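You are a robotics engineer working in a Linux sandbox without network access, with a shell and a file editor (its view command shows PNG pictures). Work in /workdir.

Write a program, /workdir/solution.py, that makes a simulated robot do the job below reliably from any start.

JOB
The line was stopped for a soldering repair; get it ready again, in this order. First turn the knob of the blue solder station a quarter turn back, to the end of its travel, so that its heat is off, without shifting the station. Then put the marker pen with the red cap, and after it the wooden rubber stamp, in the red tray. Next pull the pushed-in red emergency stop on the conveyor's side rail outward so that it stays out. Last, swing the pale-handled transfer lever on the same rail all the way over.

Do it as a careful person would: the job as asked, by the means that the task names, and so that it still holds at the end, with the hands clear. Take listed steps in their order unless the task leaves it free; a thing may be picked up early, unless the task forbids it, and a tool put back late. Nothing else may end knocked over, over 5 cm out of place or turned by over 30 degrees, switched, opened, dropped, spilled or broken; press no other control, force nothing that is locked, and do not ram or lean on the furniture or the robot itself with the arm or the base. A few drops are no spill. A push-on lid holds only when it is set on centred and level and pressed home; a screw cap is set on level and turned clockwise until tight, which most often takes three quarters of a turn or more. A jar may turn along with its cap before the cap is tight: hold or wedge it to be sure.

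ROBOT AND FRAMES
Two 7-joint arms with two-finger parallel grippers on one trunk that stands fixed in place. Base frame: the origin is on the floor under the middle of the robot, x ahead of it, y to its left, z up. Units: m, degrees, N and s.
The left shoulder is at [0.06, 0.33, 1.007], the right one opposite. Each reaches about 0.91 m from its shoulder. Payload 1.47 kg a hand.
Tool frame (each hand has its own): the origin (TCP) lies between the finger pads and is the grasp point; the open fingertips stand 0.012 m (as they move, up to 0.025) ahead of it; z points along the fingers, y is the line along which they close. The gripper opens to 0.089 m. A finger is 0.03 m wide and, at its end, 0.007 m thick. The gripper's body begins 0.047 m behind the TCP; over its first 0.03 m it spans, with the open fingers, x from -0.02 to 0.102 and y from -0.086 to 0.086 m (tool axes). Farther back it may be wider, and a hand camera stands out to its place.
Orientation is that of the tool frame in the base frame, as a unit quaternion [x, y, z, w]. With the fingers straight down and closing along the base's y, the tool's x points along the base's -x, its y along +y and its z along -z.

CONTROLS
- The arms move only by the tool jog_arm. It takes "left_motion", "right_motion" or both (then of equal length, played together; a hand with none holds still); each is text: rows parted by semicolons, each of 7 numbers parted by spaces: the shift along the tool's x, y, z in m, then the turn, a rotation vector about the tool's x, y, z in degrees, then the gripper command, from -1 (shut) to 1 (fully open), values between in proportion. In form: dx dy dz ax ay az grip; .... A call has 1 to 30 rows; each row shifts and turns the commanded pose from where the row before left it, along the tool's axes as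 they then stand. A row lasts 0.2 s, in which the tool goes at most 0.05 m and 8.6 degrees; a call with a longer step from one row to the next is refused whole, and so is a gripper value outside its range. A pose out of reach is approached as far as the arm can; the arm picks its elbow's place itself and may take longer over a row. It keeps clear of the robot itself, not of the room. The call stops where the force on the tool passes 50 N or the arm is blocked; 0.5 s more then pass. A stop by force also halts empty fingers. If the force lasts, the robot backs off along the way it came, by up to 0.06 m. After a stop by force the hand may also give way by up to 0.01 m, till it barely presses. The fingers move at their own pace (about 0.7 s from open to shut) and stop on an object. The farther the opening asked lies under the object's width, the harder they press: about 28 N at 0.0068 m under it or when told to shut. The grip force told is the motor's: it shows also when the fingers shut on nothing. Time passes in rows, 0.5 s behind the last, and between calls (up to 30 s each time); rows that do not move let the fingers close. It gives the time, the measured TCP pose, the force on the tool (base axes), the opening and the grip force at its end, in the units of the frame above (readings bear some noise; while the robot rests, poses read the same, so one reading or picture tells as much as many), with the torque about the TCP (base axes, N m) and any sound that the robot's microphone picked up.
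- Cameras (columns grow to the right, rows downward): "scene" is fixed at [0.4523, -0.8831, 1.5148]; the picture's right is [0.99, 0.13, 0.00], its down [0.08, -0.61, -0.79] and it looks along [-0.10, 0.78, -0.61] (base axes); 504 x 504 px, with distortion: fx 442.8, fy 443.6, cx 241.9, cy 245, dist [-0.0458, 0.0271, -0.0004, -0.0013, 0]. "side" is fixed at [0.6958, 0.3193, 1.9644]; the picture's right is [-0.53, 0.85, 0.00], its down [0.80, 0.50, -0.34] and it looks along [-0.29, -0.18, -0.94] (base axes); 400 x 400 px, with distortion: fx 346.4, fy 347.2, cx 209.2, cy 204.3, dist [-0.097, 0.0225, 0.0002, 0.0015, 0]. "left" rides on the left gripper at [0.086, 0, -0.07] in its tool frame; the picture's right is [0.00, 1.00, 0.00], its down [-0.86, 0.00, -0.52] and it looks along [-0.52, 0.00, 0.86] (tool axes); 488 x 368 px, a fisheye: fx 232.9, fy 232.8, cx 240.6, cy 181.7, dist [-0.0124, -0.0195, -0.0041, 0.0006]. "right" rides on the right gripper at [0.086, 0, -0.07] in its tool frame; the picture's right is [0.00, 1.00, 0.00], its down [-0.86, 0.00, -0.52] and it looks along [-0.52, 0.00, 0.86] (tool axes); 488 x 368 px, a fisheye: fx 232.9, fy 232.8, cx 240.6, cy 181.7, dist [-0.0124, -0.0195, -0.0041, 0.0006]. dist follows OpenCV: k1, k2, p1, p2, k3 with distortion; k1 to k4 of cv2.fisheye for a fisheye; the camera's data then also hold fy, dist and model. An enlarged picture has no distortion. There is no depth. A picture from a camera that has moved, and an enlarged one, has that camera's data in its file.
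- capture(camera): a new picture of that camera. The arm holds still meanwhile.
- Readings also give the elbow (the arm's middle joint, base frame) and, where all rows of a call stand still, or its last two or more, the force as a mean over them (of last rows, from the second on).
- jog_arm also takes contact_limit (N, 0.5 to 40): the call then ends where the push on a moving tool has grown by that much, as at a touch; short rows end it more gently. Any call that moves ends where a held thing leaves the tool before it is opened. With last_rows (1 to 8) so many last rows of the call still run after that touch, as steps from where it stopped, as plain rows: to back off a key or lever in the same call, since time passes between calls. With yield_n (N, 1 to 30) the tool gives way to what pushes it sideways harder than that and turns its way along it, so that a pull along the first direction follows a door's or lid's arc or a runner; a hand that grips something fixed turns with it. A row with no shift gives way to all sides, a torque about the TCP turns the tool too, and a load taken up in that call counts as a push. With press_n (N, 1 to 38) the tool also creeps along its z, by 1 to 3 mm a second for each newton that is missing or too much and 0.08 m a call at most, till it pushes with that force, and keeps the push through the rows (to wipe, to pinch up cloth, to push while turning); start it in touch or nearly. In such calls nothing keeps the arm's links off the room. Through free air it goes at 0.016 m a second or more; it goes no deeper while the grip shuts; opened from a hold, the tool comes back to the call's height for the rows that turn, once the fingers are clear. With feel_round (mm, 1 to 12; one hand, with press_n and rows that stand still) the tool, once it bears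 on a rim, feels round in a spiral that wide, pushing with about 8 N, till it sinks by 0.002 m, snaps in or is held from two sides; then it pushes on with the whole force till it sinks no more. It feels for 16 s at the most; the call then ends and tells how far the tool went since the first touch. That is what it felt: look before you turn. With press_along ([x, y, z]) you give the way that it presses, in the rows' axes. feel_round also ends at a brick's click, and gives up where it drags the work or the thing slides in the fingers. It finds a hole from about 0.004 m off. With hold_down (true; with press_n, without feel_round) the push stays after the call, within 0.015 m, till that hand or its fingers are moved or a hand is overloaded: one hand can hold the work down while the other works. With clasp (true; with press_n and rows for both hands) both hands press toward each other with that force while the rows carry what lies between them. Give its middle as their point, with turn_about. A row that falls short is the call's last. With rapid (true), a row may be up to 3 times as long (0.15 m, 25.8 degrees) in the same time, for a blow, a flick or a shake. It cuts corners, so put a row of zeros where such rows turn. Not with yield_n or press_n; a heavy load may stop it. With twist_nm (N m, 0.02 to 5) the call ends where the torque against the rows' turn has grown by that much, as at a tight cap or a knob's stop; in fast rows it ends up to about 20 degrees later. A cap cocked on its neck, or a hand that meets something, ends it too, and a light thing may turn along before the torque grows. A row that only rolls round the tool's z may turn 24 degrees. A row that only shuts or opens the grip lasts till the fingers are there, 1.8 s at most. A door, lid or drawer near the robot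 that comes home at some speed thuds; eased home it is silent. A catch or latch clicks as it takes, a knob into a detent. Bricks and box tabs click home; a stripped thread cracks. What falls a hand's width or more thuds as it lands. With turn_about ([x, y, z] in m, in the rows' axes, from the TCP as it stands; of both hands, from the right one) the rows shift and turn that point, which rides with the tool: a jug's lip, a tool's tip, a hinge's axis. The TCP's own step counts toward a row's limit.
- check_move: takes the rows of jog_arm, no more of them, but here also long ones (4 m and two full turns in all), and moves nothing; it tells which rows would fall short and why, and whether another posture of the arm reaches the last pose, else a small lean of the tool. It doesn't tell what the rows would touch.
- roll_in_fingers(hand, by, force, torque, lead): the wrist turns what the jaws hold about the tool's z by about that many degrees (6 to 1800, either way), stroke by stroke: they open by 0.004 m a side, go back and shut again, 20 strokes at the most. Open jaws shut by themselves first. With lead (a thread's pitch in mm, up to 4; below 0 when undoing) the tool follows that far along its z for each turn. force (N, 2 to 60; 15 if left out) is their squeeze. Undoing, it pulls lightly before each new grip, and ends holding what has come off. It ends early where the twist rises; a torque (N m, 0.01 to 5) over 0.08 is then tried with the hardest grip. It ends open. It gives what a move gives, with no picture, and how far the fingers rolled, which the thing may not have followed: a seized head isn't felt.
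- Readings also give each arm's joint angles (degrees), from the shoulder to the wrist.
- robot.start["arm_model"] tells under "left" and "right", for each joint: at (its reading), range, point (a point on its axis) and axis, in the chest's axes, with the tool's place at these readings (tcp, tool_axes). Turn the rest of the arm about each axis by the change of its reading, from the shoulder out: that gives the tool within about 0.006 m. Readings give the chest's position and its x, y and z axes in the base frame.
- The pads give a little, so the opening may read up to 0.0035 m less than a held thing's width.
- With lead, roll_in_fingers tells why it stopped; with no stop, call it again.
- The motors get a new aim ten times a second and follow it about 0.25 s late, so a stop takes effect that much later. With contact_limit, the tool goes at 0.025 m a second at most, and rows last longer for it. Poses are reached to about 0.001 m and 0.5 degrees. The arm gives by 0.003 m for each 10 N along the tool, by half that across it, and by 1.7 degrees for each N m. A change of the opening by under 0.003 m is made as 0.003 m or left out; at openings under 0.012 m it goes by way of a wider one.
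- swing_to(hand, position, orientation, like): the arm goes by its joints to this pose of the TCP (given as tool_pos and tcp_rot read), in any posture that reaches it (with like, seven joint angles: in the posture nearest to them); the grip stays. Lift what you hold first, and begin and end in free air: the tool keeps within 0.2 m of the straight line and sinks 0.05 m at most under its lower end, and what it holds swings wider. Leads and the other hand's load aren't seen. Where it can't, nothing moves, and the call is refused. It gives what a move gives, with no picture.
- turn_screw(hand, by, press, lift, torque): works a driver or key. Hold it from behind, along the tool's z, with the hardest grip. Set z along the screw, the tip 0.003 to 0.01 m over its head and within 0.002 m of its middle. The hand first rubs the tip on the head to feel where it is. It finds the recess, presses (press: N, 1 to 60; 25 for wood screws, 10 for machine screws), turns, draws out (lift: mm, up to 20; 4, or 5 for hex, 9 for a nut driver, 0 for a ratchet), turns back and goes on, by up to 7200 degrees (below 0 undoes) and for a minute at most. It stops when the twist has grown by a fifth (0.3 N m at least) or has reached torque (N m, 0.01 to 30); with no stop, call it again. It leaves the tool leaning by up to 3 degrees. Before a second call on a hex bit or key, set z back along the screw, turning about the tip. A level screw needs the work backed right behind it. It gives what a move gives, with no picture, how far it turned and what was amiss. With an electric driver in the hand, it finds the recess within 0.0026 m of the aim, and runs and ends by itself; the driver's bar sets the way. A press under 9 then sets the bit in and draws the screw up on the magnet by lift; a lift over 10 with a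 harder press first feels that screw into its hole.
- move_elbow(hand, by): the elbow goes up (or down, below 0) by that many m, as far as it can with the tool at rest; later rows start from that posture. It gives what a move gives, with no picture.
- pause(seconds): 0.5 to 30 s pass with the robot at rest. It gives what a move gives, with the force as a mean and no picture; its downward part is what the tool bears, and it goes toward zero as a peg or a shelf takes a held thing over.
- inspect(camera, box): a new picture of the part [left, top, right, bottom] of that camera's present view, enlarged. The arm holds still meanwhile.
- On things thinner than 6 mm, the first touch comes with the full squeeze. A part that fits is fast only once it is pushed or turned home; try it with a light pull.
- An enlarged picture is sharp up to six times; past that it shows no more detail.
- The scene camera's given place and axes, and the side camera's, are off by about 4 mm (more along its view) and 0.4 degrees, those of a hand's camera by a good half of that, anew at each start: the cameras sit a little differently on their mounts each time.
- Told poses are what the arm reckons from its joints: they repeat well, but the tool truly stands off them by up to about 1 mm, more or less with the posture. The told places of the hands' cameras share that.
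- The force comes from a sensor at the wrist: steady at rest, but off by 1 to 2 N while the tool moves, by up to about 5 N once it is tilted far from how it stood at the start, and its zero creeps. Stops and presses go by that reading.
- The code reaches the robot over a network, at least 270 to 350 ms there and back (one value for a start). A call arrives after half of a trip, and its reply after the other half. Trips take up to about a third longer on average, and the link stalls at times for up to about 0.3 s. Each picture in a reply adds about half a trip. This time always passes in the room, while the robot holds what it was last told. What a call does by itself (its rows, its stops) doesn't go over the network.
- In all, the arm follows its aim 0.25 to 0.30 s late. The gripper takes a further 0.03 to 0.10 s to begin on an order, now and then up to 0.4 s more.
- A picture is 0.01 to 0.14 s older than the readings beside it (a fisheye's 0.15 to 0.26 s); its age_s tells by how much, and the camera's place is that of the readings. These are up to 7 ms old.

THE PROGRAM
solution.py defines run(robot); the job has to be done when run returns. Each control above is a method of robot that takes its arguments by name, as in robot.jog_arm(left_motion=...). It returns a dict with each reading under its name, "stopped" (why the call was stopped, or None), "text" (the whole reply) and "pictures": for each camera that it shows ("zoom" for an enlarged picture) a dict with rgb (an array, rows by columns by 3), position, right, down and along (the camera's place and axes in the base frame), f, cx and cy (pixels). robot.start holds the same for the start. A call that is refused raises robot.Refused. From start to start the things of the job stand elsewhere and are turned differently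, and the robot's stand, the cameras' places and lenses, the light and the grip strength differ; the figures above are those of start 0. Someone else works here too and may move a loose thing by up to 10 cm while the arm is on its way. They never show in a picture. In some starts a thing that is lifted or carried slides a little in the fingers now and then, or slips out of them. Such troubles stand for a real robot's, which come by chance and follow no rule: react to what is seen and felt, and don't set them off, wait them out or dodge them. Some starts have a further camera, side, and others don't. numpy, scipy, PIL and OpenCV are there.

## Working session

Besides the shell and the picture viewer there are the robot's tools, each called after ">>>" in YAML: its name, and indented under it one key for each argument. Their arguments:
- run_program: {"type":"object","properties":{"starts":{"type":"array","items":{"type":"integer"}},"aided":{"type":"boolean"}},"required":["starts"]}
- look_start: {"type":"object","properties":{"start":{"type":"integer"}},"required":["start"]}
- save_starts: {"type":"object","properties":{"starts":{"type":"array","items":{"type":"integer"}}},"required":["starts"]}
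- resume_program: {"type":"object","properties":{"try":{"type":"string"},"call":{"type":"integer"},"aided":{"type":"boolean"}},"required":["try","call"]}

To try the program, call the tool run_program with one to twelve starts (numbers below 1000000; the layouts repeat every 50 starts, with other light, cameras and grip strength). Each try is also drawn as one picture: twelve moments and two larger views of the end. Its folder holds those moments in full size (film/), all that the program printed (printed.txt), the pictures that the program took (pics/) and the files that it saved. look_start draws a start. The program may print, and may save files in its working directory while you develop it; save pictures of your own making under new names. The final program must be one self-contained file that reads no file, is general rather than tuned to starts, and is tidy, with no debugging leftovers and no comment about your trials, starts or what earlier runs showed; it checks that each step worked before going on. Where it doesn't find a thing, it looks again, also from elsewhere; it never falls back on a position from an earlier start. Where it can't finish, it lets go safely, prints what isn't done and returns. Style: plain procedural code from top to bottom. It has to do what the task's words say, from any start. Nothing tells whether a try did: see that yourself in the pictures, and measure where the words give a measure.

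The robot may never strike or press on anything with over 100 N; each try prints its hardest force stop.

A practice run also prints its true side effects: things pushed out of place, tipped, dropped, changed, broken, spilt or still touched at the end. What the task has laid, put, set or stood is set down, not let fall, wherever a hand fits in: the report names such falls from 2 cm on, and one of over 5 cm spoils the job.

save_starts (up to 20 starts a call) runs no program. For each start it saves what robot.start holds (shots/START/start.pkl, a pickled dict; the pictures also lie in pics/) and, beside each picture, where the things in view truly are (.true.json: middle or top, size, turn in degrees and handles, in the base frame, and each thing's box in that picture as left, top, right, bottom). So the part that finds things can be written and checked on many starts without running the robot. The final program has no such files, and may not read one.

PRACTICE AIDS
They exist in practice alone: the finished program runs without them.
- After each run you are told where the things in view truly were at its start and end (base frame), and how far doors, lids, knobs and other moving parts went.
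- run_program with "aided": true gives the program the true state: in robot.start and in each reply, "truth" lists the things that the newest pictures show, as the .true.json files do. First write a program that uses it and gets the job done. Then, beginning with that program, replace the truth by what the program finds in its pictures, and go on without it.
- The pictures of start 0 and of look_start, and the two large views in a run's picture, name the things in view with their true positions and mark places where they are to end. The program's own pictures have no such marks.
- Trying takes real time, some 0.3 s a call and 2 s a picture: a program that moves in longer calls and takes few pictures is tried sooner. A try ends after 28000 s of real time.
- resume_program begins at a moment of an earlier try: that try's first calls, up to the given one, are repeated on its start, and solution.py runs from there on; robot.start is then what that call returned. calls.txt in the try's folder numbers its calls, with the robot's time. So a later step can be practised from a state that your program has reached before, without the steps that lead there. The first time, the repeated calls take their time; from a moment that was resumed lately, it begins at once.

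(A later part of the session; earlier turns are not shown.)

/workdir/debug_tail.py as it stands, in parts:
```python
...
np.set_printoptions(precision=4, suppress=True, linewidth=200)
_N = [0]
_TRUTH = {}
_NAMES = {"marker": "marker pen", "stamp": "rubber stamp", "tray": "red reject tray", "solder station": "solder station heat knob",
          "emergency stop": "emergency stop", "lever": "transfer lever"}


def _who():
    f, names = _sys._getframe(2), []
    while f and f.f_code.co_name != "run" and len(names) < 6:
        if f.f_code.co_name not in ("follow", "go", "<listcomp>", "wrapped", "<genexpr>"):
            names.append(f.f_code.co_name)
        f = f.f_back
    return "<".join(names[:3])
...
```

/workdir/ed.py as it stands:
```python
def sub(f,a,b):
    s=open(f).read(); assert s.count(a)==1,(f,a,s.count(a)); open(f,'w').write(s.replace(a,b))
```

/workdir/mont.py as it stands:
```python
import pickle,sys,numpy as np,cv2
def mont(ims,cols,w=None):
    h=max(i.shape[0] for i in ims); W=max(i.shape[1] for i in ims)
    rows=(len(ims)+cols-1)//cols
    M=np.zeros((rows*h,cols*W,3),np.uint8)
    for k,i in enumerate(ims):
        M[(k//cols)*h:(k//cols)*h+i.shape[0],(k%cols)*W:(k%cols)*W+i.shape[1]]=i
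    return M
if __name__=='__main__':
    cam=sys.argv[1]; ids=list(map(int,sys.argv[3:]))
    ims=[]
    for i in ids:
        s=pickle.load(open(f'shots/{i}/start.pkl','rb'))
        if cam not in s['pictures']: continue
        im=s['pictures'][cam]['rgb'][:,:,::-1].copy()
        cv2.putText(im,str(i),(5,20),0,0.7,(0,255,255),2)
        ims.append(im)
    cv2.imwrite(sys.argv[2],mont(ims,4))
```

```bash
cd /workdir && cat src/c_find.py src/d_plan.py
```

```text
def patches(view, colour, smallest, largest):
    """Middles of the patches of a colour whose area is within bounds, the largest first."""
    mask = cv2.morphologyEx((view.evidence[colour] > 0).astype(np.uint8), cv2.MORPH_OPEN, np.ones((2, 2)))
    _, _, stats, middles = cv2.connectedComponentsWithStats(mask)
    areas = stats[:, cv2.CC_STAT_AREA] * view.step ** 2
    offsets = (middles[:, ::-1] - view.size / 2) * view.step
    return [view.centre + [*offsets[index], 0] for index in np.argsort(-areas)
            if index > 0 and smallest < areas[index] < largest][:5]


def in_tray(rig, points):
    """For each point, whether it is within the tray's walls."""
    return np.all(np.abs(inward(rig.things["tray"], points)[..., :2]) < TRAY_INSIDE + 0.005, axis=-1)


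def surface_under(rig, point):
    return rig.bench + (TRAY_FLOOR if "tray" in rig.things and in_tray(rig, point) else 0)


def through_wall(rig, name, pose):
    """Whether a thing to be carried would, at that pose, stick through the tray's wall."""
    if name not in HANDLES or "tray" not in rig.things:
        return False
    inside = in_tray(rig, outward(pose, KINDS[name].points))
    return inside.any() and not inside.all()


def spot(picture, name, rig, expected, reach):
    """Pose of the named thing within reach of the expected one, or None if the picture doesn't show it."""
    thing = KINDS[name]

    def merit(pose):
        odds = 1 + 0.025 * np.trace(pose[1].T @ expected[1]) - 0.3 * through_wall(rig, name, pose)
        return odds * gain(views, thing.parts, pose)

    height = rig.bench + thing.rests[0][1] + thing.telltales[0][1][2]
    wide = plan_view(picture, np.array([*expected[0][:2], height]), reach, int(reach / 0.0015))
    best, best_score = None, 0.0
    for colour, middle, smallest, largest in thing.telltales:
        for point in patches(wide, colour, smallest, largest):
            views = [plan_view(picture, point, thing.size)]
            surface = surface_under(rig, point) if name in HANDLES else rig.bench
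            fits = []
            for rest, lift in thing.rests:
                ray = point - picture["position"]
                anchor = point + ray * (surface + lift + rest[2] @ middle - point[2]) / ray[2]
                rotations = [turn(Z, yaw) @ rest for yaw in thing.yaws]
                guesses = [(anchor - rotation @ middle, rotation) for rotation in rotations]
                fits += [refine(views, thing.parts, guess, (0.008, 0.008, 0, 8))
                         for guess in sorted(guesses, key=merit)[-3:]]
            pose = max(fits, key=merit)
            mark = likeness(views, thing.parts, pose)
            if mark > LIKE_ENOUGH and mark ** 2 * merit(pose) > best_score:
                best, best_score = pose, mark ** 2 * merit(pose)
    return best


def views_of(pictures, name, pose):
    thing = KINDS[name]
    return [plan_view(picture, outward(pose, np.array(thing.telltales[0][1])), thing.size) for picture in pictures]


def confirm(pictures, name, pose, steps=(0.003, 0.003, 0, 2)):
    """The thing's pose refined from where it is believed to be, or None if it isn't seen there."""
    views, parts = views_of(pictures, name, pose), KINDS[name].parts
    fit = refine(views, parts, pose, steps)
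    stayed = length(fit[0] - pose[0]) < 0.02 and length(turn_between(pose[1], fit[1])) < 20
    return fit if stayed and likeness(views, parts, fit) > LIKE_ENOUGH else None


def finger_contrast(picture, brightness, tool, offset):
    """How sharply the open fingertips' edges show where a camera this far off its place would see them."""
    shares = np.linspace(0.1, 0.9, 10)[:, None]
    total = 0.0
    for side in (-1, 1):
        corners = np.array([[0.015, 0.0524, -0.0044], [0.015, 0.0524, 0.0116], [0.015, 0.0448, 0.0116],
                            [-0.015, 0.0448, 0.0116], [-0.015, 0.0448, -0.0164]]) * [1, side, 1]
        edges = np.array([first + shares * (second - first) for first, second in zip(corners, corners[1:])])
        pixels = np.stack(project(picture, outward(tool, edges - offset)), axis=-1)
        along = np.gradient(pixels, axis=1)
        across = 1.2 * side * along[..., ::-1] * [-1, 1] / np.linalg.norm(along, axis=2, keepdims=True)
        outer, inner = (cv2.remap(brightness, (pixels + sign * across).astype(np.float32), None,
                                  cv2.INTER_LINEAR) for sign in (1, -1))
        total += float(np.mean(outer - inner))
    return total


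def calibrate(picture, tool):
    """A hand camera's true offset on its mount, from the open fingertips, and its white, from the gripper."""
    rgb = picture["rgb"].astype(np.float32)
    brightness = cv2.GaussianBlur(rgb.max(axis=2), (0, 0), 0.8)
    grid = np.linspace(-0.006, 0.006, 9)
    first = max(block(grid, grid, grid), key=lambda offset: finger_contrast(picture, brightness, tool, offset))
    offset = climb(lambda offset: finger_contrast(picture, brightness, tool, offset), first, [0.001] * 3)
    middle = rgb.shape[1] // 2
    white = np.median(rgb[-18:-2, middle - 50:middle + 50], axis=(0, 1))
    return SimpleNamespace(offset=offset, white=white / white.max(), middle=(picture["cx"], picture["cy"]))


def prepare(picture, tool, camera, opening):
    """Corrects the camera's place, balances the colours and masks out the gripper."""
    rgb = np.minimum(cv2.GaussianBlur(picture["rgb"].astype(np.float32), (0, 0), 0.6) / camera.white, 255)
    bright = rgb.max(axis=2)
    picture = {**picture, "position": picture["position"] + tool[1] @ camera.offset,
               "balanced": (rgb / np.percentile(bright[bright > 8], 70)).astype(np.float32)}
    hidden = np.zeros(bright.shape, np.uint8)
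    if picture.get("model") == "fisheye":
        hidden[bright < 8] = hidden[int(picture["cy"] + 0.58 * picture["f"]):] = 1
        for piece, side in product(finger_pieces(opening), (-1, 1)):
            corners = np.array([(x, side * y, z) for x in (-0.015, 0.015) for y, z in piece])
            pixels = np.round(np.stack(project(picture, outward(tool, corners)), axis=-1)).astype(np.int32)
            cv2.fillConvexPoly(hidden, cv2.convexHull(pixels), 1)
    return {**picture, "free": 1 - cv2.dilate(hidden, np.ones((5, 5), np.uint8)).astype(np.float32)}


def knob_contrast(picture, blue, foot, gap):
    """How much darker the inside of the knob's outline is than the outside, gap pixels to either side."""
    hull = cv2.convexHull(np.stack(project(picture, outward(foot, KNOB)), axis=-1).astype(np.float32))[:, 0]
    edges = np.roll(hull, -1, axis=0) - hull
    sizes = np.linalg.norm(edges, axis=1) + 1e-6
    across = gap * edges[:, ::-1] * [1, -1] / sizes[:, None]
    outer, inner = (cv2.remap(blue, (hull + edges / 2 + sign * across)[None].astype(np.float32), None,
                              cv2.INTER_LINEAR)[0] for sign in (1, -1))
    return float(np.average(np.clip(outer - inner, -0.5, 0.5), weights=sizes))


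def fit_knob(pictures, foot):
    """Pose of the knob's foot from enlarged pictures, or None if they don't show it near that guess."""
    blues = [np.log(picture["balanced"][..., 2] + 0.02) for picture in pictures]

    def score(place, gap):
        return np.mean([knob_contrast(picture, blue, (place, foot[1]), gap)
                        for picture, blue in zip(pictures, blues)])

    grid = np.linspace(-0.006, 0.006, 7)
    place = max(foot[0] + block(grid, grid, grid), key=lambda trial: score(trial, 9))
    for gap in (6, 2.5):
        place = climb(lambda trial: score(trial, gap), place, [gap * 0.0002] * 3)
    return (place, foot[1]) if score(place, 2.5) > 0.25 else None


def pointer_angle(picture, foot):
    """Clockwise angle of the knob's white line from straight up, or None if it doesn't show."""
    offsets = np.linspace(-0.012, 0.012, 121)
    face = block([-KNOB_LENGTH], offsets, offsets).reshape(121, 121, 3)
    pixels = np.stack(project(picture, outward(foot, face)), axis=-1).astype(np.float32)
    bright = cv2.remap(picture["balanced"].min(axis=2), pixels, None, cv2.INTER_LINEAR)
    inside = np.hypot(face[..., 1], face[..., 2]) < 0.012
    dark, light = np.percentile(bright[inside], (50, 99.3))
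    count, labels = cv2.connectedComponents((inside & (bright > (dark + light) / 2)).astype(np.uint8))
    for line in sorted((face[labels == number, 1:] for number in range(1, count)), key=len, reverse=True):
        if len(line) < 100 or light < 1.8 * dark:
            break
        middle = line.mean(axis=0)
        spreads, directions = np.linalg.eigh(np.cov(line.T))
        along = directions[:, 1] * np.sign(directions[:, 1] @ middle)
        if along @ middle > max(0.004, 0.9 * length(middle)) and spreads[1] > 4 * spreads[0]:
            return float(np.degrees(np.arctan2(-along[0], along[1])))
    return None


# ---------------------------------------------------------------- planning the left hand's work

def wrist_of(tool):
    """Where the left arm's wrist joint is for a tool pose: behind the hand, set off toward the shoulder."""
    behind, along = backed(tool, 0.246)[0], tool[1][:, 2]
    across = SHOULDERS["left"] - behind
    across -= along * (across @ along)
    return behind + 0.076 * across / length(across)


def wound(hand, tool):
    """Bearing of the arm, and how far the hand is turned from having its camera on the far side."""
    arm = bearing(backed(tool, 0.246)[0] - SHOULDERS[hand])
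    return arm, wrap(bearing(tool[1][:, 0]) - arm)


def strain(tool):
    """Cost of a tool pose: it grows as the left arm nears its full stretch, its fold or its wrist's stop."""
    span, twist = length(wrist_of(tool) - SHOULDERS["left"]), abs(wound("left", tool)[1])
    if not 0.16 < span < 0.642 or twist > 150:
        return np.inf
    return max(0, span - 0.615) / 0.008 + max(0, 0.22 - span) / 0.03 + (twist / 130) ** 4


def finger_points(opening):
    """Outline of the fingers and their knuckles in the tool frame."""
    half, tip = opening / 2, fingertip(opening)
    corners = np.array([(half, tip), (half + 0.007, tip), (half + 0.013, tip - 0.02), (half + 0.014, tip - 0.04),
                        (half + 0.018, tip - 0.048), (0.054 + 0.72 * half, -0.045), (0.056, -0.085)])
    outline = np.vstack([np.linspace(first, second, 2 + int(length(second - first) / 0.008))
                         for first, second in zip(corners, corners[1:])])
    return np.array([(x, side * y, z) for x in (-0.015, 0, 0.015) for side in (-1, 1) for y, z in outline])


HAND_BODY = np.vstack([block((-0.02, 0.02), np.linspace(-0.05, 0.05, 9), (-0.043, -0.07)),
                       block((-0.038, 0, 0.038), (-0.05, 0, 0.05), (-0.1, -0.13, -0.16, -0.19)),
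                       block((-0.056,), (-0.02, 0, 0.02), (-0.078, -0.1, -0.12)),
                       block((0.04, 0.06, 0.08, 0.092, 0.104), (-0.02, 0, 0.02), (-0.06,)),
                       block((0.116,), (-0.02, 0, 0.02), (-0.07, -0.085, -0.1))])


def arm_points(tool, fingers):
    """Points on the hand and on the underside of the forearm."""
    forearm = np.linspace(wrist_of(tool), SHOULDERS["left"], 12)[:6] - 0.06 * Z
    return np.vstack([outward(tool, fingers), outward(tool, HAND_BODY), forearm])


def distances(points, name, pose):
    """How far each point is from a thing."""
    local = inward(pose, points)[:, None]
    gaps = np.maximum(np.maximum(KINDS[name].lows - local, local - KINDS[name].highs), 0)
    return np.sqrt((gaps * gaps).sum(axis=2).min(axis=1))


def clearance(rig, points, apart_from=None):
    """Least distance of the points from the things on the bench."""
    return min(distances(points, name, rig.things[name]).min() for name in ON_BENCH if name != apart_from)


def crowding(gap, wanted):
    """Cost of leaving a smaller gap than wanted."""
    return np.inf if gap < 0.003 else 4 * max(0, 1 - gap / wanted) ** 2


def hand_crowding(rig, name, tool, fingers):
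    """Cost of how near other things come to the hand on its way to or from a pose."""
    points = np.vstack([arm_points(backed(tool, distance), fingers) for distance in (0, 0.025, 0.05)])
    return crowding(clearance(rig, points, name), 0.014)


def grips(rig, name):
    """Ways of taking a thing where it lies: (cost, tool pose in the thing's own frame)."""
    pose, (width, axis, points) = rig.things[name], HANDLES[name]
    axis = pose[1] @ axis
    headings = bearing(pose[1][:, 0]) + np.arange(0, 360, 30) if axis[2] > 0.9 else bearing(axis) + np.array([0, 180])
    closed, spread = finger_points(width), finger_points(width + 0.024)
    present = wound("left", rig.aim["left"])[1]
    options = []
    for point, heading, pitch in product(points, headings, (0, 10, -10, 20, -20, 28, -28, 36)):
        rotation, middle = facing(heading, pitch), outward(pose, point)
        sunk = surface_under(rig, middle) + 0.0015 - middle[2] - (closed @ rotation[2]).min()
        tool = backed((middle, rotation), max(0.005, sunk / -rotation[2, 2]))
        cost = (max(strain(tool), strain(backed(tool, 0.13))) + max(pitch / 30, -pitch / 12) + abs(point[0]) / 0.015
                + abs(wound("left", tool)[1] - present) / 150)
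        if cost < np.inf:
            options.append((cost + hand_crowding(rig, name, tool, spread), relative(pose, tool)))
    return [option for option in options if option[0] < np.inf]


def berths(rig, name):
    """Places for a thing in the tray, resting as it did on the bench: (cost, the thing's pose)."""
    tray, pose, points = rig.things["tray"], rig.things[name], KINDS[name].points
    square = bearing(tray[1][:, 0]) - bearing(pose[1][:, 0])
    floor = outward(tray, block(np.linspace(-0.06, 0.06, 13), np.linspace(-0.036, 0.036, 9), [0.01]))
    to_walls = distances(floor, "tray", tray)
    options = []
    for yaw in (0, 20, 40, 140, 160, 180, 200, 220, 320, 340) if name == "marker" else range(0, 360, 30):
        rotation = turn(Z, square + yaw) @ pose[1]
        turned = points @ rotation.T
        anchor = np.array([*(turned.min(axis=0) + turned.max(axis=0))[:2] / 2, turned[:, 2].min()])
        for place in block((-0.05, -0.03, -0.015, 0, 0.015, 0.03, 0.05), np.linspace(-0.036, 0.036, 7), [TRAY_FLOOR]):
            origin = outward(tray, place) - anchor
            if not in_tray(rig, origin + turned).all():
                continue
            cost = crowding(clearance(rig, origin + turned, name), 0.028) + (place[1] / 0.045) ** 4
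            if name == "marker":
                room = np.minimum(to_walls, distances(floor, name, (origin, rotation))).max()
                options += [(cost + crowding(room - 0.018, 0.034) + (roll / 22) ** 2,
                             (origin, rotation @ turn(X, roll))) for roll in (0, 10, -10, 20, -20, 30, -30)]
            else:
                options.append((cost, (origin, rotation)))
    return [option for option in options if option[0] < np.inf]


def plan(rig, name, ways):
    """The best of the ways to hold a thing, with the tool pose that sets it in the tray; None if there is none."""
    fingers = finger_points(HANDLES[name][0] + 0.013)
    floor = rig.bench + TRAY_FLOOR + 0.0005
    places = sorted(berths(rig, name), key=lambda option: option[0])
    best, least = None, np.inf
    for grip_cost, grip in sorted(ways, key=lambda option: option[0]):
        taken = wound("left", chain(rig.things[name], grip))[1]
        for place_cost, berth in places:
            cost = grip_cost + place_cost
            if cost >= least:
                break
            tool = chain(berth, grip)
            drop = max(0, floor - tool[0][2] - (fingers @ tool[1][2]).min())
            tool = raised(tool, drop)
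            cost += strain(raised(tool, 0.09)) + drop / 0.008 + abs(wound("left", tool)[1] - taken) / 250
            if cost < least:
                cost += hand_crowding(rig, name, tool, fingers)
            if cost < least:
                best, least = (grip, tool), cost
    return best
```

```bash
cd /workdir && cat src/e_move.py src/f_tasks.py
```

```text
# ---------------------------------------------------------------- moving

def require(condition, trouble):
    if not condition:
        raise RuntimeError(trouble)


def pose_of(rig, hand):
    rotation = Rotation.from_quat(rig.readings[hand + "_tcp_rot"]).as_matrix()
    return np.array(rig.readings[hand + "_tool_pos"]), rotation


def force_on(rig, hand):
    return np.array(rig.readings[hand + "_ft_force"])


def holds(rig, hand, width):
    return abs(rig.readings[hand + "_gripper_width"] - width) < 0.005


def settle(rig, hand, reply, goal):
    """Takes in a move's readings and tells whether the hand got to its goal."""
    rig.readings.update(reply)
    actual = pose_of(rig, hand)
    arrived = (not reply["stopped"] and length(turn_between(goal[1], actual[1])) < 3
               and length(goal[0] - actual[0]) < 0.0025 + 0.0004 * length(force_on(rig, hand)))
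    rig.aim[hand] = goal if arrived else actual
    return arrived


def eased(steps):
    """Shares of a move, row by row, easing in and out and at no time faster than that many even steps."""
    times = np.linspace(0, 1, int(1.5 * steps) + 2)[1:]
    return times * times * (3 - 2 * times)


def glide(start, goal, step=0.04, spin=0.0):
    """Poses from start to goal, with spin degrees of the turn made about the vertical."""
    tilt = turn_between(turn(Z, spin) @ start[1], goal[1])
    return [(start[0] + share * (goal[0] - start[0]),
             Rotation.from_rotvec(share * tilt, degrees=True).as_matrix() @ turn(Z, share * spin) @ start[1])
            for share in eased(max(length(goal[0] - start[0]) / step, (abs(spin) + length(tilt)) / 8))]


def follow(rig, hand, poses, **limits):
    """Moves a hand through the poses; tells whether it got to the last one."""
    grip = 2 * rig.opening[hand] / OPEN - 1
    for index in range(0, len(poses), 30):
        stretch, rows = poses[index:index + 30], []
        for first, second in zip([rig.aim[hand], *stretch], stretch):
            shift, rotation = relative(first, second)
            rows.append(" ".join(f"{value:.6f}" for value in (*shift, *turn_between(LEVEL, rotation), grip)))
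        reply = rig.robot.jog_arm(**{hand + "_motion": ";".join(rows)}, **limits)
        if not settle(rig, hand, reply, stretch[-1]):
            return False
    return True


def go(rig, hand, goal, step=0.04, **limits):
    return follow(rig, hand, glide(rig.aim[hand], goal, step), **limits)


def reach(rig, hand, goal):
    """A move through free air that has to arrive."""
    require(go(rig, hand, goal) or go(rig, hand, goal, contact_limit=8), f"the {hand} arm can't get where it should")


def set_fingers(rig, hand, opening):
    rig.opening[hand] = opening
    follow(rig, hand, [rig.aim[hand]] * 2)


def withdraw(rig, hand, height):
    """Draws a hand back along its fingers till it is that high over the bench."""
    position, rotation = rig.aim[hand]
    if position[2] < rig.bench + height - 0.005:
        reach(rig, hand, backed(rig.aim[hand], (position[2] - rig.bench - height) / rotation[2, 2]))


def swing(rig, hand, goal, posture=None):
    """Takes a hand to a pose high over the work, by default with the elbow up."""
    withdraw(rig, hand, 0.2)
    arm, twist = wound(hand, goal)
    posture = posture or [-arm if hand == "left" else arm, -10, 0, 120, 0, 85, -twist]
    reply = rig.robot.swing_to(hand=hand, position=goal[0].tolist(), like=[float(angle) for angle in posture],
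                               orientation=Rotation.from_matrix(goal[1]).as_quat().tolist())
    if not settle(rig, hand, reply, goal):
        reach(rig, hand, goal)


def travel(rig, goal):
    """Takes the left hand and its load up, across and down, high enough to clear what is on the bench."""
    start, fingers, load = rig.aim["left"], finger_points(rig.opening["left"]), None
    if rig.load:
        load = rig.load.name
        fingers = np.vstack([fingers, inward(rig.load.grip, KINDS[load].points)])
    spin = sum(wound("left", goal)) - sum(wound("left", start))
    tallest = max(outward(rig.things[name], KINDS[name].points)[:, 2].max()
                  for name in ("tray", *HANDLES) if name != load)
    for height in tallest + np.arange(0.02, 0.14, 0.015):
        first, last = (raised(pose, max(0, height - outward(pose, fingers)[:, 2].min())) for pose in (start, goal))
        across = glide(first, last, 0.035, spin)
        if all(clearance(rig, arm_points(pose, fingers), load) > 0.018 for pose in across):
            break
    return follow(rig, "left", glide(start, first, 0.03) + across + glide(last, goal, 0.03))


# ---------------------------------------------------------------- looking

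def look(rig, hand, enlarged=False):
    """A new picture from a hand's camera, or an enlarged one of the middle of its view."""
    camera = rig.cameras[hand]
    if enlarged:
        box = [int(place) + side for side in (-70, 70) for place in camera.middle]
        picture = rig.robot.inspect(camera=hand, box=box)["pictures"]["zoom"]
    else:
        picture = rig.robot.capture(camera=hand)["pictures"][hand]
    return prepare(picture, pose_of(rig, hand), camera, rig.readings[hand + "_gripper_width"])


def survey(rig, hand, picture, sought=None, lost=False):
    """Tells whether the picture shows the sought thing, and notes its place and, on the bench, the others'.
    A thing is looked for near where it was; only if it is new or lost, also in the hand's whole field."""
    middle, half_width = FIELDS[hand]
    shown = False
    for name in ON_BENCH if hand == "left" else [sought]:
        if rig.load and name == rig.load.name:
            continue
        last, pose = rig.things.get(name), None
        if last and name != sought:
            pose = confirm([picture], name, last)
        if last and not pose:
            pose = spot(picture, name, rig, last, 0.22)
        if not pose and (not last or (lost and name == sought)):
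            pose = spot(picture, name, rig, (middle, LEVEL), half_width)
        if pose:
            rig.things[name], shown = pose, shown or name == sought
    return shown


def vantage(rig, hand, number):
    """One of a hand's high poses from which to look over its part of the room."""
    arm, distance, heading, pitch = VANTAGES[hand][number]
    position = SHOULDERS[hand] + distance * turn(Z, arm) @ X
    return np.array([*position[:2], rig.bench + 0.26]), facing(heading, pitch)


def find(rig, hand, name):
    """Looks for a thing from where the hand is and then from elsewhere; gives the picture that shows it."""
    for number in range(len(VANTAGES[hand]) + 1):
        if number:
            swing(rig, hand, vantage(rig, hand, number - 1))
        picture = look(rig, hand)
        if survey(rig, hand, picture, name, lost=number > 0):
            return picture
    raise RuntimeError(f"the {name} is nowhere to be seen")


# ---------------------------------------------------------------- the heat knob

def knob_hand(foot, roll, back=0.0):
    """Tool pose that holds the knob from above, rolled clockwise about the knob's axis."""
    rolled = (foot[0], foot[1] @ turn(X, roll))
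    return backed(chain(rolled, (np.array([-0.025, 0, 0.0143]), facing(180, -15))), back)


def knob_view(rig, foot, roll):
    reach(rig, "left", knob_hand(foot, roll, 0.05))
    return look(rig, "left", enlarged=True)


def study_knob(rig):
    """The knob's foot and its angle from off, measured in two close views."""
    for _ in range(4):
        foot = raised(rig.things["solder station"], KNOB_HEIGHT)
        swing(rig, "left", knob_hand(foot, 0, 0.17), KNOB_POSTURE)
        find(rig, "left", "solder station")
        foot = raised(rig.things["solder station"], KNOB_HEIGHT)
        if length(knob_hand(foot, 0, 0.17)[0] - rig.aim["left"][0]) > 0.03:
            continue
        pictures = [knob_view(rig, foot, roll) for roll in (-22, 22)]
        foot = fit_knob(pictures, foot)
        angles = [pointer_angle(picture, foot) for picture in pictures] if foot else [None]
        if None not in angles and abs(angles[0] - angles[1]) < 8:
            return foot, np.mean(angles)
    raise RuntimeError("the knob can't be made out")


def turn_knob(rig, foot, amount):
    """Turns the knob anticlockwise in strokes, and ends with the fingers open round it."""
    strokes = int(np.ceil(amount / 48))
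    half = amount / strokes / 2
    stroke = [knob_hand(foot, half * (1 - 2 * share)) for share in eased(2 * half / 6)]
    rig.opening["left"] = KNOB_WIDTH + 0.011
    reach(rig, "left", knob_hand(foot, half, 0.04))
    ready = go(rig, "left", knob_hand(foot, half), 0.006, contact_limit=4)
    for number in range(strokes):
        if not ready or (number and not follow(rig, "left", [*stroke[-2::-1], knob_hand(foot, half)])):
            return
        set_fingers(rig, "left", KNOB_WIDTH - 0.0055)
        ready = holds(rig, "left", KNOB_WIDTH) and follow(rig, "left", stroke)
        set_fingers(rig, "left", KNOB_WIDTH + 0.01)


def switch_heat_off(rig):
    find(rig, "left", "solder station")
    for _ in range(3):
        foot, angle = study_knob(rig)
        rig.bench = foot[0][2] - KNOB_HEIGHT
        if abs(angle) > KNOB_OFF:
            turn_knob(rig, foot, angle % 360 + 3)
            reach(rig, "left", backed(rig.aim["left"], 0.05))
            picture = look(rig, "left", enlarged=True)
            foot = fit_knob([picture], foot)
            angle = pointer_angle(picture, foot) if foot else None
        rig.opening["left"] = OPEN
        if angle is not None and abs(angle) <= KNOB_OFF:
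            return
    raise RuntimeError("the knob doesn't go to its end")


# ---------------------------------------------------------------- the marker and the stamp

def choose(rig, name, ways):
    choice = plan(rig, name, ways)
    require(choice, f"the hand has no way to bring the {name} into the tray")
    return choice


def pick(rig, name):
    """Closes the left hand on a thing, looking again from over it and from close by; tells whether it holds it."""
    width = HANDLES[name][0]
    rig.opening["left"] = width + 0.024
    grip = choose(rig, name, grips(rig, name))[0]
    travel(rig, backed(chain(rig.things[name], grip), 0.13))
    find(rig, "left", name)
    grip = choose(rig, name, grips(rig, name))[0]
    if not travel(rig, backed(chain(rig.things[name], grip), 0.05)):
        return False
    pose = confirm([look(rig, "left")], name, rig.things[name])
    if pose is None:
        return False
    rig.things[name], tool = pose, chain(pose, grip)
    way_in = glide(rig.aim["left"], backed(tool, 0.04), 0.008) + glide(backed(tool, 0.04), tool, 0.006)
    if not follow(rig, "left", way_in, contact_limit=4):
        if length(rig.aim["left"][0] - tool[0]) > 0.007:
            return False
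        go(rig, "left", raised(rig.aim["left"], 0.002))
    set_fingers(rig, "left", 0)
    if holds(rig, "left", width):
        rig.load = SimpleNamespace(name=name, grip=relative(pose, rig.aim["left"]))
    return rig.load is not None


def lower(rig, tool):
    """Lowers the load till it rests; tells whether that is about where the tool pose has it."""
    if go(rig, "left", raised(tool, 0.008), 0.006, contact_limit=3):
        fingers = outward(tool, finger_points(HANDLES[rig.load.name][0] + 0.013))
        room = fingers[:, 2].min() - surface_under(rig, tool[0])
        go(rig, "left", raised(tool, -min(0.006, room)), 0.002, contact_limit=3)
    return rig.aim["left"][0][2] - tool[0][2] < 0.012


def let_go(rig, name):
    """Opens the left hand and draws it back to where it sees what it held."""
    if rig.load:
        rig.things[name] = chain(rig.aim["left"], relative(rig.load.grip, (np.zeros(3), LEVEL)))
    rig.load = None
    if rig.opening["left"] < HANDLES[name][0]:
        set_fingers(rig, "left", HANDLES[name][0] + 0.013)
    withdraw(rig, "left", 0.15)


def deliver(rig, name):
    """Carries the load to the tray and lowers it onto the floor there, unless it slips out on the way."""
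    width = HANDLES[name][0]
    for _ in range(5):
        tool = choose(rig, name, [(0, rig.load.grip)])[1]
        arrived = travel(rig, raised(tool, TRAY_RIM + 0.016))
        if not holds(rig, "left", width):
            return
        tray = confirm([look(rig, "left")], "tray", rig.things["tray"]) if arrived else None
        if tray is not None:
            tool, rig.things["tray"] = chain(tray, relative(rig.things["tray"], tool)), tray
            if lower(rig, tool) or not holds(rig, "left", width):
                return
        withdraw(rig, "left", 0.17)
        find(rig, "left", "tray")
    raise RuntimeError(f"the {name} can't be set down in the tray")


def lies_in_tray(rig, name):
    return in_tray(rig, outward(rig.things[name], KINDS[name].points)).all()


def put_in_tray(rig, name):
    for _ in range(7):
        if pick(rig, name):
            deliver(rig, name)
        let_go(rig, name)
        find(rig, "left", name)
        if lies_in_tray(rig, name):
            return
    raise RuntimeError(f"the {name} doesn't stay in the hand or in the tray")


def put_marker_in_tray(rig):
    swing(rig, "left", vantage(rig, "left", 0))
    survey(rig, "left", look(rig, "left"))
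    for name in ON_BENCH:
        if name not in rig.things:
            find(rig, "left", name)
    put_in_tray(rig, "marker")


def put_stamp_in_tray(rig):
    put_in_tray(rig, "stamp")
    swing(rig, "left", vantage(rig, "left", 2))


# ---------------------------------------------------------------- the emergency stop and the lever

def rail_of(rig):
    """Direction of the rail from the stop toward the bench."""
    along = rig.things["emergency stop"][1][:, 0]
    return along * np.sign(along[1])


def measure(rig, name, standoff, vantages):
    """Fixes a control's place by a far view and one from its standoff, where the hand stays; gives that view."""
    rig.opening["right"] = OPEN
    for number in vantages:
        swing(rig, "right", vantage(rig, "right", number))
        far = find(rig, "right", name)
        if go(rig, "right", standoff(rig)):
            near = look(rig, "right")
            pose = confirm([far, near], name, rig.things[name], (0.003, 0.003, 0.004, 2))
            if pose:
                rig.things[name] = pose
                return near
        del rig.things[name]
    raise RuntimeError(f"the {name} can't be made out")


def stop_hand(rig, depth):
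    """Tool pose, leaning away from the lever, with the fingertips that deep under the top of the stop's cap."""
    rotation = facing(bearing(-rail_of(rig)), -25)
    lowest = (finger_points(STOP_WIDTH) @ rotation[2]).min()
    return rig.things["emergency stop"][0] - (depth + lowest) * Z, rotation


def stop_standoff(rig):
    return backed(stop_hand(rig, 0.015), 0.06)


def stop_height(rig, picture):
    pose = confirm([picture], "emergency stop", rig.things["emergency stop"], (0, 0, 0.004, 0))
    require(pose, "the emergency stop can't be made out")
    return pose[0][2]


def pull_stop(rig):
    pushed_in, out = stop_height(rig, measure(rig, "emergency stop", stop_standoff, (0, 2, 3))), 0.0
    standoff, rig.opening["right"] = rig.aim["right"], STOP_WIDTH + 0.021
    for depth in (0.015, 0.012, 0.018, 0.009):
        tool = stop_hand(rig, depth - out)
        reach(rig, "right", backed(tool, 0.04))
        if go(rig, "right", tool, 0.006, contact_limit=4):
            set_fingers(rig, "right", 0)
            if holds(rig, "right", STOP_WIDTH):
                go(rig, "right", raised(rig.aim["right"], STOP_TRAVEL + 0.003 - out), 0.003, contact_limit=15)
            set_fingers(rig, "right", STOP_WIDTH + 0.021)
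        reach(rig, "right", standoff)
        out = stop_height(rig, look(rig, "right")) - pushed_in
        if out > STOP_TRAVEL - 0.002:
            return
    raise RuntimeError("the stop doesn't stay out")


def lever_at(rig, angle):
    """Pose of the lever when it is swung by an angle along the rail, away from the stop."""
    return rig.things["lever"][0], turn(np.cross(Z, rail_of(rig)), angle)


def lever_hand(rig, angle, lean=LEVER_THROW / 2):
    """Tool pose that holds the end of the lever, which swivels between the fingers."""
    return outward(lever_at(rig, angle), LEVER_GRIP * Z), facing(bearing(-rail_of(rig)), lean)


def lever_standoff(rig):
    return backed(lever_hand(rig, 0, 0), 0.09)


def lever_angle(rig, picture):
    """How far over the picture shows the lever."""
    views = views_of([picture], "lever", lever_at(rig, LEVER_THROW / 2))
    angle = max(range(-4, LEVER_THROW + 8), key=lambda angle: gain(views, LEVER, lever_at(rig, angle)))
    require(likeness(views, LEVER[:2], lever_at(rig, angle)) > LIKE_ENOUGH, "the lever can't be made out")
    return angle


def swing_lever(rig):
    measure(rig, "lever", lever_standoff, (1, 0, 3))
    rig.opening["right"], angle = LEVER_WIDTH + 0.03, 0
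    for _ in range(3):
        reach(rig, "right", backed(lever_hand(rig, angle), 0.045))
        if go(rig, "right", lever_hand(rig, angle), 0.006, contact_limit=4):
            set_fingers(rig, "right", 0)
            if holds(rig, "right", LEVER_WIDTH):
                rest = LEVER_THROW - angle
                follow(rig, "right", [lever_hand(rig, angle + share * rest) for share in eased(abs(rest) / 4)])
            set_fingers(rig, "right", LEVER_WIDTH + 0.03)
        withdraw(rig, "right", 0.17)
        angle = lever_angle(rig, look(rig, "right"))
        if angle > LEVER_THROW - 4:
            withdraw(rig, "right", 0.22)
            return
        reach(rig, "right", backed(lever_hand(rig, angle), 0.09))
    raise RuntimeError("the lever doesn't stay over")


# ---------------------------------------------------------------- the job

def set_up(robot):
    """Reads the start: the hands and their cameras."""
    rig = SimpleNamespace(robot=robot, readings=dict(robot.start), aim={}, opening={}, cameras={}, things={},
                          bench=BENCH_GUESS, load=None)
    for hand in SHOULDERS:
        rig.aim[hand], rig.opening[hand] = pose_of(rig, hand), OPEN
        picture = robot.start["pictures"].get(hand) or robot.capture(camera=hand)["pictures"][hand]
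        rig.cameras[hand] = calibrate(picture, rig.aim[hand])
    return rig


def stand_down(rig):
    """Sets down what is held, opens the hands and draws them clear."""
    if rig.load:
        go(rig, "left", raised(rig.aim["left"], rig.bench + 0.02 - rig.aim["left"][0][2]), 0.004, contact_limit=3)
    for hand in SHOULDERS:
        set_fingers(rig, hand, min(OPEN, rig.readings[hand + "_gripper_width"] + 0.015))
        withdraw(rig, hand, 0.2)


def run(robot):
    steps = [("turn the heat off", switch_heat_off), ("put the marker in the tray", put_marker_in_tray),
             ("put the stamp in the tray", put_stamp_in_tray), ("pull the emergency stop out", pull_stop),
             ("swing the lever over", swing_lever)]
    rig = set_up(robot)
    try:
        swing(rig, "right", vantage(rig, "right", 2))
        while steps:
            steps[0][1](rig)
            print("Done:", steps.pop(0)[0])
    except (RuntimeError, robot.Refused) as trouble:
        print(f"Stopped: {trouble}. Not done:", "; ".join(title for title, _ in steps))
        try:
            stand_down(rig)
        except (RuntimeError, robot.Refused) as hindrance:
            print(f"The hands could not be drawn clear: {hindrance}")
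```

```bash
cd /workdir && cat dev.py && cat kin.py && ls && ls runs runs/009 | head -60
```

```text
import glob,sys
src=''.join(open(f).read() for f in sorted(glob.glob('/workdir/src/[a-f]_*.py')))
exec(compile(src,'src','exec'))
import geo,pickle,time
from mont import mont
np.set_printoptions(precision=4,suppress=True,linewidth=170)
def showview(view,parts,pose,pic,scale=2,txt=''):
    o=(np.arange(view.size)-(view.size-1)/2)*view.step
    c,r=project(pic,view.centre+o[:,None,None]*X+o[None,:,None]*Y)
    im=cv2.remap(pic['rgb'],c.astype(np.float32),r.astype(np.float32),cv2.INTER_LINEAR)[:,:,::-1].copy()
    ev=cv2.cvtColor(((view.evidence[[p for p in parts if len(p)==2][-1][0]]+1)*127).astype(np.uint8),cv2.COLOR_GRAY2BGR)
    out=[]
    for a in (im,ev):
        a=cv2.resize(a,None,fx=scale,fy=scale,interpolation=cv2.INTER_NEAREST)
        if pose is not None:
            l=cv2.resize(paint(view,parts,pose),None,fx=scale,fy=scale,interpolation=cv2.INTER_NEAREST)
            for k in range(1,len(parts)+1):
                cs,_=cv2.findContours((l==k).astype(np.uint8),cv2.RETR_LIST,cv2.CHAIN_APPROX_NONE); cv2.drawContours(a,cs,-1,(0,255,0),1)
        out.append(a)
    out=np.hstack(out); cv2.putText(out,txt,(3,12),0,0.42,(0,255,255),1)
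    return out
def tool(s,h): return np.array(s[h+'_tool_pos']),Rotation.from_quat(s[h+'_tcp_rot']).as_matrix()
_c={}
def cal(i,h):
    if (i,h) not in _c: s=geo.start(i); _c[i,h]=calibrate(s['pictures'][h],tool(s,h))
    return _c[i,h]
def startpic(i,h):
    s=geo.start(i); return prepare(s['pictures'][h],tool(s,h),cal(i,h),OPEN)
def toolof(pic):
    A=np.array([pic['right'],pic['down'],pic['along']]); B=np.array([[0,1,0],[-0.855,0,-0.518],[-0.518,0,0.855]])
    return (None,A.T@B)
def runcal(run,h):
    if (run,h) not in _c:
        p=geo.loadpic(glob.glob(f'runs/{run}*/pics/000_{h}.png')[0]); R=toolof(p)[1]
        _c[run,h]=calibrate(p,(p['position']-R@CAM,R))
    return _c[run,h]
def _cam():
    s=geo.start(1);p,R=tool(s,'left'); return R.T@(s['pictures']['left']['position']-p)
CAM=_cam()
import re,os
def runinfo(run):
    """picture number -> (call number, opening at that time, log line)"""
    d=glob.glob(f'runs/{run}*')[0]
    ns=sorted({int(os.path.basename(f)[:3]) for f in glob.glob(d+'/pics/*.png')})[1:]
    w={'l':OPEN,'r':OPEN}; out={0:(0,dict(w))}
    for l in open(d+'/printed.txt'):
        m=re.match(r'\s*(\d+) t\s*[\d.]+ ([lr]) .* w(0\.\d+) ',l)
        if m: w[m[2]]=float(m[3])
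        m=re.match(r'\s*(\d+) (capture|inspect) ',l)
        if m and ns: out[ns.pop(0)]=(int(m[1]),dict(w))
    return out
def runpic(run,n,h):
    p=geo.loadpic(glob.glob(f'runs/{run}*/pics/{n:03d}_{h if n==0 else "*"}.png')[0]); R=toolof(p)[1]
    return prepare(p,(p['position']-R@CAM,R),runcal(run,h),runinfo(run).get(n,(0,{'l':OPEN,'r':OPEN}))[1][h[0]])
def callpic(run,call,h):
    return runpic(run,[n for n,v in runinfo(run).items() if v[0]==call][0],h)
def truepose(T,name):
    if name=='solder station': return np.array(T['solder station heat knob']['pivot'])-0.028*Z,np.eye(3)
    if name=='tray': t=T['red reject tray']; return np.array([*t.get('top',t.get('centre'))[:2],0.765]),turn(Z,t['yaw'])
    if name=='marker': t=T['marker pen']; return np.array(t['centre']),turn(Z,t['yaw'])
    if name=='stamp': t=T['rubber stamp']; return np.array([*t['centre'][:2],0.765]),turn(Z,t['yaw'])
    if name=='emergency stop': return np.array(T[name]['centre'])+0.011*Z,turn(Z,90)
    if name=='lever': return np.array(T['transfer lever']['pivot']),np.eye(3)
import numpy as np,pickle
from scipy.spatial.transform import Rotation as Rot
def rot(a,deg):
    a=np.asarray(a,float); a=a/np.linalg.norm(a); t=np.radians(deg)
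    K=np.array([[0,-a[2],a[1]],[a[2],0,-a[0]],[-a[1],a[0],0]])
    return np.eye(3)+np.sin(t)*K+(1-np.cos(t))*K@K
def load(i,h):
    s=pickle.load(open(f'shots/{i}/start.pkl','rb')); m=s['arm_model'][h]
    c=np.array(s['chest position'])
    return dict(at=np.array(m['at']),ax=np.array(m['axis']),pt=np.array(m['point'])+c,tcp=np.array(m['tcp'])+c,R=np.array(m['tool_axes']).T,rng=np.array(m['range']))
def fk(m,q):
    R=np.eye(3);t=np.zeros(3);A=[];P=[]
    for i in range(7):
        A.append(R@m['ax'][i]);P.append(R@m['pt'][i]+t)
        Ri=rot(m['ax'][i],q[i]-m['at'][i]); t=R@(m['pt'][i]-Ri@m['pt'][i])+t; R=R@Ri
    return R@m['tcp']+t,R@m['R'],np.array(A),np.array(P)
def ik(m,p,R,q0,it=60,pull=0.1):
    q=np.array(q0,float); q0=q.copy()
    for k in range(it):
        pp,RR,A,P=fk(m,q)
        e=np.r_[p-pp,0.25*Rot.from_matrix(R@RR.T).as_rotvec()]
        if np.linalg.norm(e)<2e-4: break
        J=np.vstack([np.cross(A,pp-P).T,0.25*A.T])
        dq=np.degrees(J.T@np.linalg.solve(J@J.T+1e-4*np.eye(6),e))
        dq*=min(1,20/np.abs(dq).max())
        q=np.clip(q+dq,m['rng'][:,0]+1,m['rng'][:,1]-1)
    return q,np.linalg.norm(e)
DOWN=np.diag([-1.,1,-1])
if __name__=='__main__':
    np.set_printoptions(precision=3,suppress=True,linewidth=160)
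    m=load(0,'left'); r=load(0,'right')
    print(fk(m,[56.0, -71.8, -89.2, 143.4, -87.4, 52.2, -157.9])[:2])
    for mm in (m,r):
        p,R,A,P=fk(mm,np.zeros(7)); print(p,R,A,P,sep='\n')
    for q4 in (-3,0,10,20,30,60,90,120,140,150,160,170,181):
        q=m['at'].copy();q[3]=q4;P=fk(m,q)[3];print(q4,np.linalg.norm(P[5]-P[1]).round(3),end='; ')
    print()
    for i in range(0,20,3):
        s=pickle.load(open(f'shots/{i}/start.pkl','rb'));print(s['left_joint angles'],s['right_joint angles'])
c1.py
c2.py
c3.py
c4.py
c5.py
c6.py
c7.py
cal.pkl
debug_tail.py
dev.py
ed.py
explore2.py
geo.py
k2.py
k3.py
k4.py
k5.py
kin.py
lib1.py
m1.py
m2.py
mf.py
mk.sh
mont.py
p1.py
pics
runs
s1.py
s2.py
s3.py
s4.py
s5.py
s6.py
s7.py
shots
solution.py
src
start0
summ.py
t1.py
t2.py
t3.py
t4.py
t5.py
t6.py
t7.py
v
runs:
002_start0
003_start0
004_start6
005_start0
006_start0
006_start4
007_start0
007_start4
007_start6
008_start1
008_start2
008_start3
008_start5
008_start7
008_start8
009_start10
009_start11
009_start12
009_start13
009_start14
009_start15
009_start16
009_start17
009_start18
009_start19
009_start5
009_start9ls: cannot access 'runs/009': No such file or directory
```

```bash
cd /workdir && python - <<'E'
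from ed import sub
sub('debug_tail.py','''_N = [0]
''','''_N = [0]
_LOG = open("log.txt", "w", buffering=1)
_print = print


def print(*a):
    _print(*a, file=_LOG)
    if a and str(a[0]).startswith(("Stopped", "The hands", "!!")):
        _print(*a)


''')
sub('dev.py',"for l in open(d+'/printed.txt'):","for l in open(d+'/log.txt' if os.path.exists(d+'/log.txt') else d+'/printed.txt'):")
E
ls runs/009_start5; cat runs/009_start5/printed.txt | cut -c1-220 | head -40; cat t6.py p1.py
```

```text
calls.txt
film
film.png
pics
printed.txt
solution.py
 TRUTH knob=[[0.38, 0.528, 0.793], 90.0] pen=[[0.46, 0.165, 0.774], -6.0, 0] tray=[[0.668, 0.093, 0.79], 155.0, 0] stamp=[[0.5, 0.053, 0.803], 60.0, 0] stop=[[0.25, -0.43, 0.774], 0.012] lever=[[0.238, -0.21, 0.822], 0.0
  1 t  4.8 r swing r1 swing p[0.3304, -0.5191, 1.0249] F[-0.1, -0.1, 0.0] w0.0887 J[-36, -29, 1, 135, 0, 74, 54]
  2 capture look<find<switch_heat_off
       spot solder station [0.389  0.5311 0.765 ] yaw 0.0 err [-0.   3.1] like 0.87
       spot tray [0.6672 0.093  0.765 ] yaw -25.0 err [-0.8  0. ] like 0.99
       spot marker [0.4597 0.1664 0.774 ] yaw -7.0 err [-0.3  1.4] like 0.89
       spot stamp [0.4981 0.0548 0.765 ] yaw 62.5 err [-1.9  1.8] like 0.94
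  3 t 12.2 l swing r1 swing<study_knob<switch_heat_off p[0.3196, 0.5315, 0.9709] F[0.2, 0.0, -0.1] w0.0887 J[84, 52, -139, 149, 47, 74, 100] TRUTH knob=[[0.35, 0.642, 0.793], 90.0] tray=[[0.668, 0.093, 0.769], 155.0] sta
  4 capture look<find<study_knob
       spot solder station [0.3555 0.6346 0.765 ] yaw -51.0 err [-0.5 -0.4] like 0.81
       confirm tray [0.6666 0.0932 0.765 ] yaw -25.0 err [-1.4  0.2] like 0.98
       confirm marker [0.4607 0.1691 0.774 ] yaw -7.7 err [0.7 4.1] like 0.91
       confirm stamp [0.4951 0.0645 0.765 ] yaw 67.0 err [-4.9 11.5] like 0.95
  5 t 15.0 l swing r1 swing<study_knob<switch_heat_off p[0.312, 0.6888, 0.972] F[0.3, -0.3, 0.0] w0.0887 J[28, 19, -98, 116, 33, 78, 47]
  6 capture look<find<study_knob
       spot solder station [0.3552 0.6351 0.765 ] yaw -51.0 err [-0.8  0.1] like 0.84
       confirm tray [0.6644 0.1007 0.765 ] yaw -27.5 err [-3.6  7.7] like 0.97
       confirm marker [0.4577 0.1757 0.774 ] yaw -8.4 err [-2.3 10.7] like 0.92
       confirm stamp [0.4951 0.0705 0.765 ] yaw 73.5 err [-4.9 17.5] like 0.97
  7 t 17.6 l jog_a r5 reach<knob_view<study_knob p[0.3496, 0.6791, 0.8504] F[0.1, -0.2, 0.6] w0.0887 J[-6, 41, -61, 101, 38, 89, 52]
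  8 inspect look<knob_view<study_knob
  9 t 20.6 l jog_a r9 reach<knob_view<study_knob p[0.3125, 0.6501, 0.851] F[0.3, 0.0, -0.1] w0.0887 J[54, 17, -112, 148, 65, 41, 16]
 10 inspect look<knob_view<study_knob
       fit_knob [0.3557 0.635  0.7939] yaw -51.0 err [-0.3 -0. ]
       pointer_angle 90.45614320982902
       pointer_angle 90.099720104549
 11 t 22.7 l jog_a r1 reach<turn_knob<switch_heat_off p[0.3169, 0.6494, 0.8423] F[0.1, -0.1, -0.2] w0.0368 J[53, 14, -110, 149, 67, 38, 14]
 12 t 25.8 l jog_a r11 turn_knob<switch_heat_off p[0.3354, 0.6512, 0.8073] F[0.3, -0.1, 0.1] w0.0368 J[53, -10, -106, 149, 50, 14, 24]
 13 t 27.2 l jog_a r2 set_fingers<turn_knob<switch_heat_off p[0.3353, 0.6511, 0.8072] F[-0.1, -0.1, 0.1] w0.0252 J[53, -10, -106, 149, 50, 14, 24] TRUTH knob=[[0.35, 0.642, 0.793], 90.2]
 14 t 30.5 l jog_a r12 turn_knob<switch_heat_off p[0.3433, 0.6582, 0.8071] F[-2.4, -0.4, 1.2] w0.0252 J[91, -32, -140, 109, -10, 71, 88] TRUTH knob=[[0.349, 0.641, 0.793], 43.7]
 15 t 31.9 l jog_a r2 set_fingers<turn_knob<switch_heat_off p[0.3446, 0.6581, 0.8071] F[0.2, -0.7, 0.4] w0.0357 J[91, -32, -140, 109, -10, 71, 88] TRUTH knob=[[0.349, 0.641, 0.793], 43.6]
 16 t 35.1 l jog_a r12 turn_knob<switch_heat_off p[0.3351, 0.6512, 0.8072] F[-0.1, -0.1, -0.1] w0.0357 J[53, -10, -106, 150, 49, 14, 25]
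 17 t 36.8 l jog_a r2 set_fingers<turn_knob<switch_heat_off p[0.335, 0.6504, 0.8069] F[-0.9, -0.9, 0.0] w0.0252 J[53, -10, -106, 150, 49, 14, 25] TRUTH knob=[[0.35, 0.641, 0.793], 43.3]
 18 t 40.1 l jog_a r12 turn_knob<switch_heat_off p[0.3435, 0.6581, 0.8066] F[-2.4, -1.2, 0.4] w0.0252 J[91, -32, -140, 109, -10, 71, 88] TRUTH knob=[[0.35, 0.641, 0.793], -0.0]
 19 t 41.5 l jog_a r2 set_fingers<turn_knob<switch_heat_off p[0.3449, 0.6578, 0.8075] F[0.3, -0.3, 0.2] w0.0357 J[91, -32, -140, 109, -10, 71, 89]
 20 t 42.8 l jog_a r2 reach<switch_heat_off p[0.3512, 0.6792, 0.8517] F[0.3, -0.5, 0.0] w0.0357 J[92, -31, -141, 102, -8, 79, 87]
 21 inspect look<switch_heat_off
       fit_knob [0.355  0.6332 0.7918] yaw -51.0 err [-0.  -0.8]
       pointer_angle -1.2221498260340429
Done: turn the heat off
from dev import *
ims=[]
for run,call,pose in (('009_start12',59,(np.array([0.827,0.2477,0.7653]),turn(Z,133))),('009_start12',61,(np.array([0.827,0.2477,0.7653]),turn(Z,133)))):
    p=callpic(run,call,'left')
    v=views_of([p],'tray',pose); f=refine(v,TRAY,pose,(0.003,0.003,0,2))
    lab=paint(v[0],TRAY,f); print(f[0],bearing(f[1][:,0]),v[0].known[lab>0].mean())
    ims.append(np.hstack([cv2.resize(p['rgb'][:,:,::-1],None,fx=400/368,fy=400/368),showview(v[0],TRAY,f,p)]))
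p=callpic('009_start19',45,'left')
rig=SimpleNamespace(bench=0.7648,things={'tray':(np.array([0.7991,0.2141,0.765]),turn(Z,32)),'marker':(np.array([0.802,0.205,0.7778]),turn(Z,-169)),'solder station':(np.array([0.439,0.478,0.765]),LEVEL)},aim={'left':(np.array([0.477,0.0177,0.9143]),facing(-60,28))},load=None)
s=spot(p,'stamp',rig,(np.array([0.48,0.01,0.8]),turn(Z,-34)),0.22); rig.things['stamp']=s
v=views_of([p],'stamp',s)
ims.append(np.hstack([cv2.resize(p['rgb'][:,:,::-1],None,fx=400/368,fy=400/368),showview(v[0],STAMP,s,p)]))
cv2.imwrite('v/a.png',np.vstack(ims))
g=grips(rig,'stamp'); b=berths(rig,'stamp'); print(len(g),len(b))
fingers=finger_points(0.044)
for c,grip in g:
    t=chain(s,grip); n=0; best=-1
    for pc,berth in b:
        tool=chain(berth,grip)
        if strain(raised(tool,0.09))<np.inf:
            n+=1; best=max(best,clearance(rig,np.vstack([arm_points(backed(tool,d),fingers) for d in (0,0.025,0.05)]),'stamp'))
    print('%.1f'%c,'head %.0f'%bearing(t[1][:,0]),'tilt %.0f'%np.degrees(np.arcsin(t[1][2,0])),n,'%.4f'%best)
# planner check on the saved layouts, with random displacements
from dev import *
import sys
rng=np.random.default_rng(int(sys.argv[1])); D=float(sys.argv[2])
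def desc(tool): 
    a,t=wound('left',tool); return 'tilt %2.0f j %4.0f span %.3f'%(np.degrees(np.arccos(-tool[1][2,2])),t,length(wrist_of(tool)-SHOULDERS['left']))
for i in range(20):
    T=geo.truth(i); rig=SimpleNamespace(bench=0.765,things={n:truepose(T,n) for n in ON_BENCH},load=None,opening={'left':0.03})
    rig.aim={'left':vantage(rig,'left',0)}
    if D:
        for k in range(100):
            n=rng.choice(['tray','tray','marker','stamp']); old=rig.things[n]
            rig.things[n]=moved(old,np.r_[(turn(Z,rng.uniform(0,360))@X)*rng.uniform(0.05,D),rng.uniform(-40,40)])
            if clearance(rig,outward(rig.things[n],KINDS[n].points),n)>0.02 and length((rig.things[n][0]-SHOULDERS['left'])[:2])<0.84: break
            rig.things[n]=old
    line='%2d r %.2f'%(i,length((rig.things['tray'][0]-SHOULDERS['left'])[:2]))
    for name in HANDLES:
        t=time.time(); r=plan(rig,name,grips(rig,name)); dt=time.time()-t
        if r is None: line+=' | %s NONE'%name; continue
        grip,tool=r; g=chain(rig.things[name],grip); new=chain(tool,relative(grip,(np.zeros(3),LEVEL))); rel=relative(rig.things['tray'],new)
        f=finger_points(HANDLES[name][0]+0.013)
        gap=min(clearance(rig,arm_points(backed(tool,b),f),name) for b in (0,.025,.05))
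        path=glide(raised(g,.09),raised(tool,.09),.035,sum(wound('left',tool))-sum(wound('left',g))); sp=[length(wrist_of(p)-SHOULDERS['left']) for p in path]
        line+=' | %s > %s at %3.0f %3.0f z%2.0f yaw %4.0f gap %2.0f/%2.0f path %.2f-%.3f %.1fs'%(desc(g),desc(tool),*(rel[0]*1000-[0,0,13 if name=='marker' else 2]),bearing(rel[1][:,0]),gap*1000,1000*clearance(rig,outward(new,KINDS[name].points),name),min(sp),max(sp),dt)
        rig.things[name]=new; rig.aim['left']=backed(tool,0.13)
    print(line)
```

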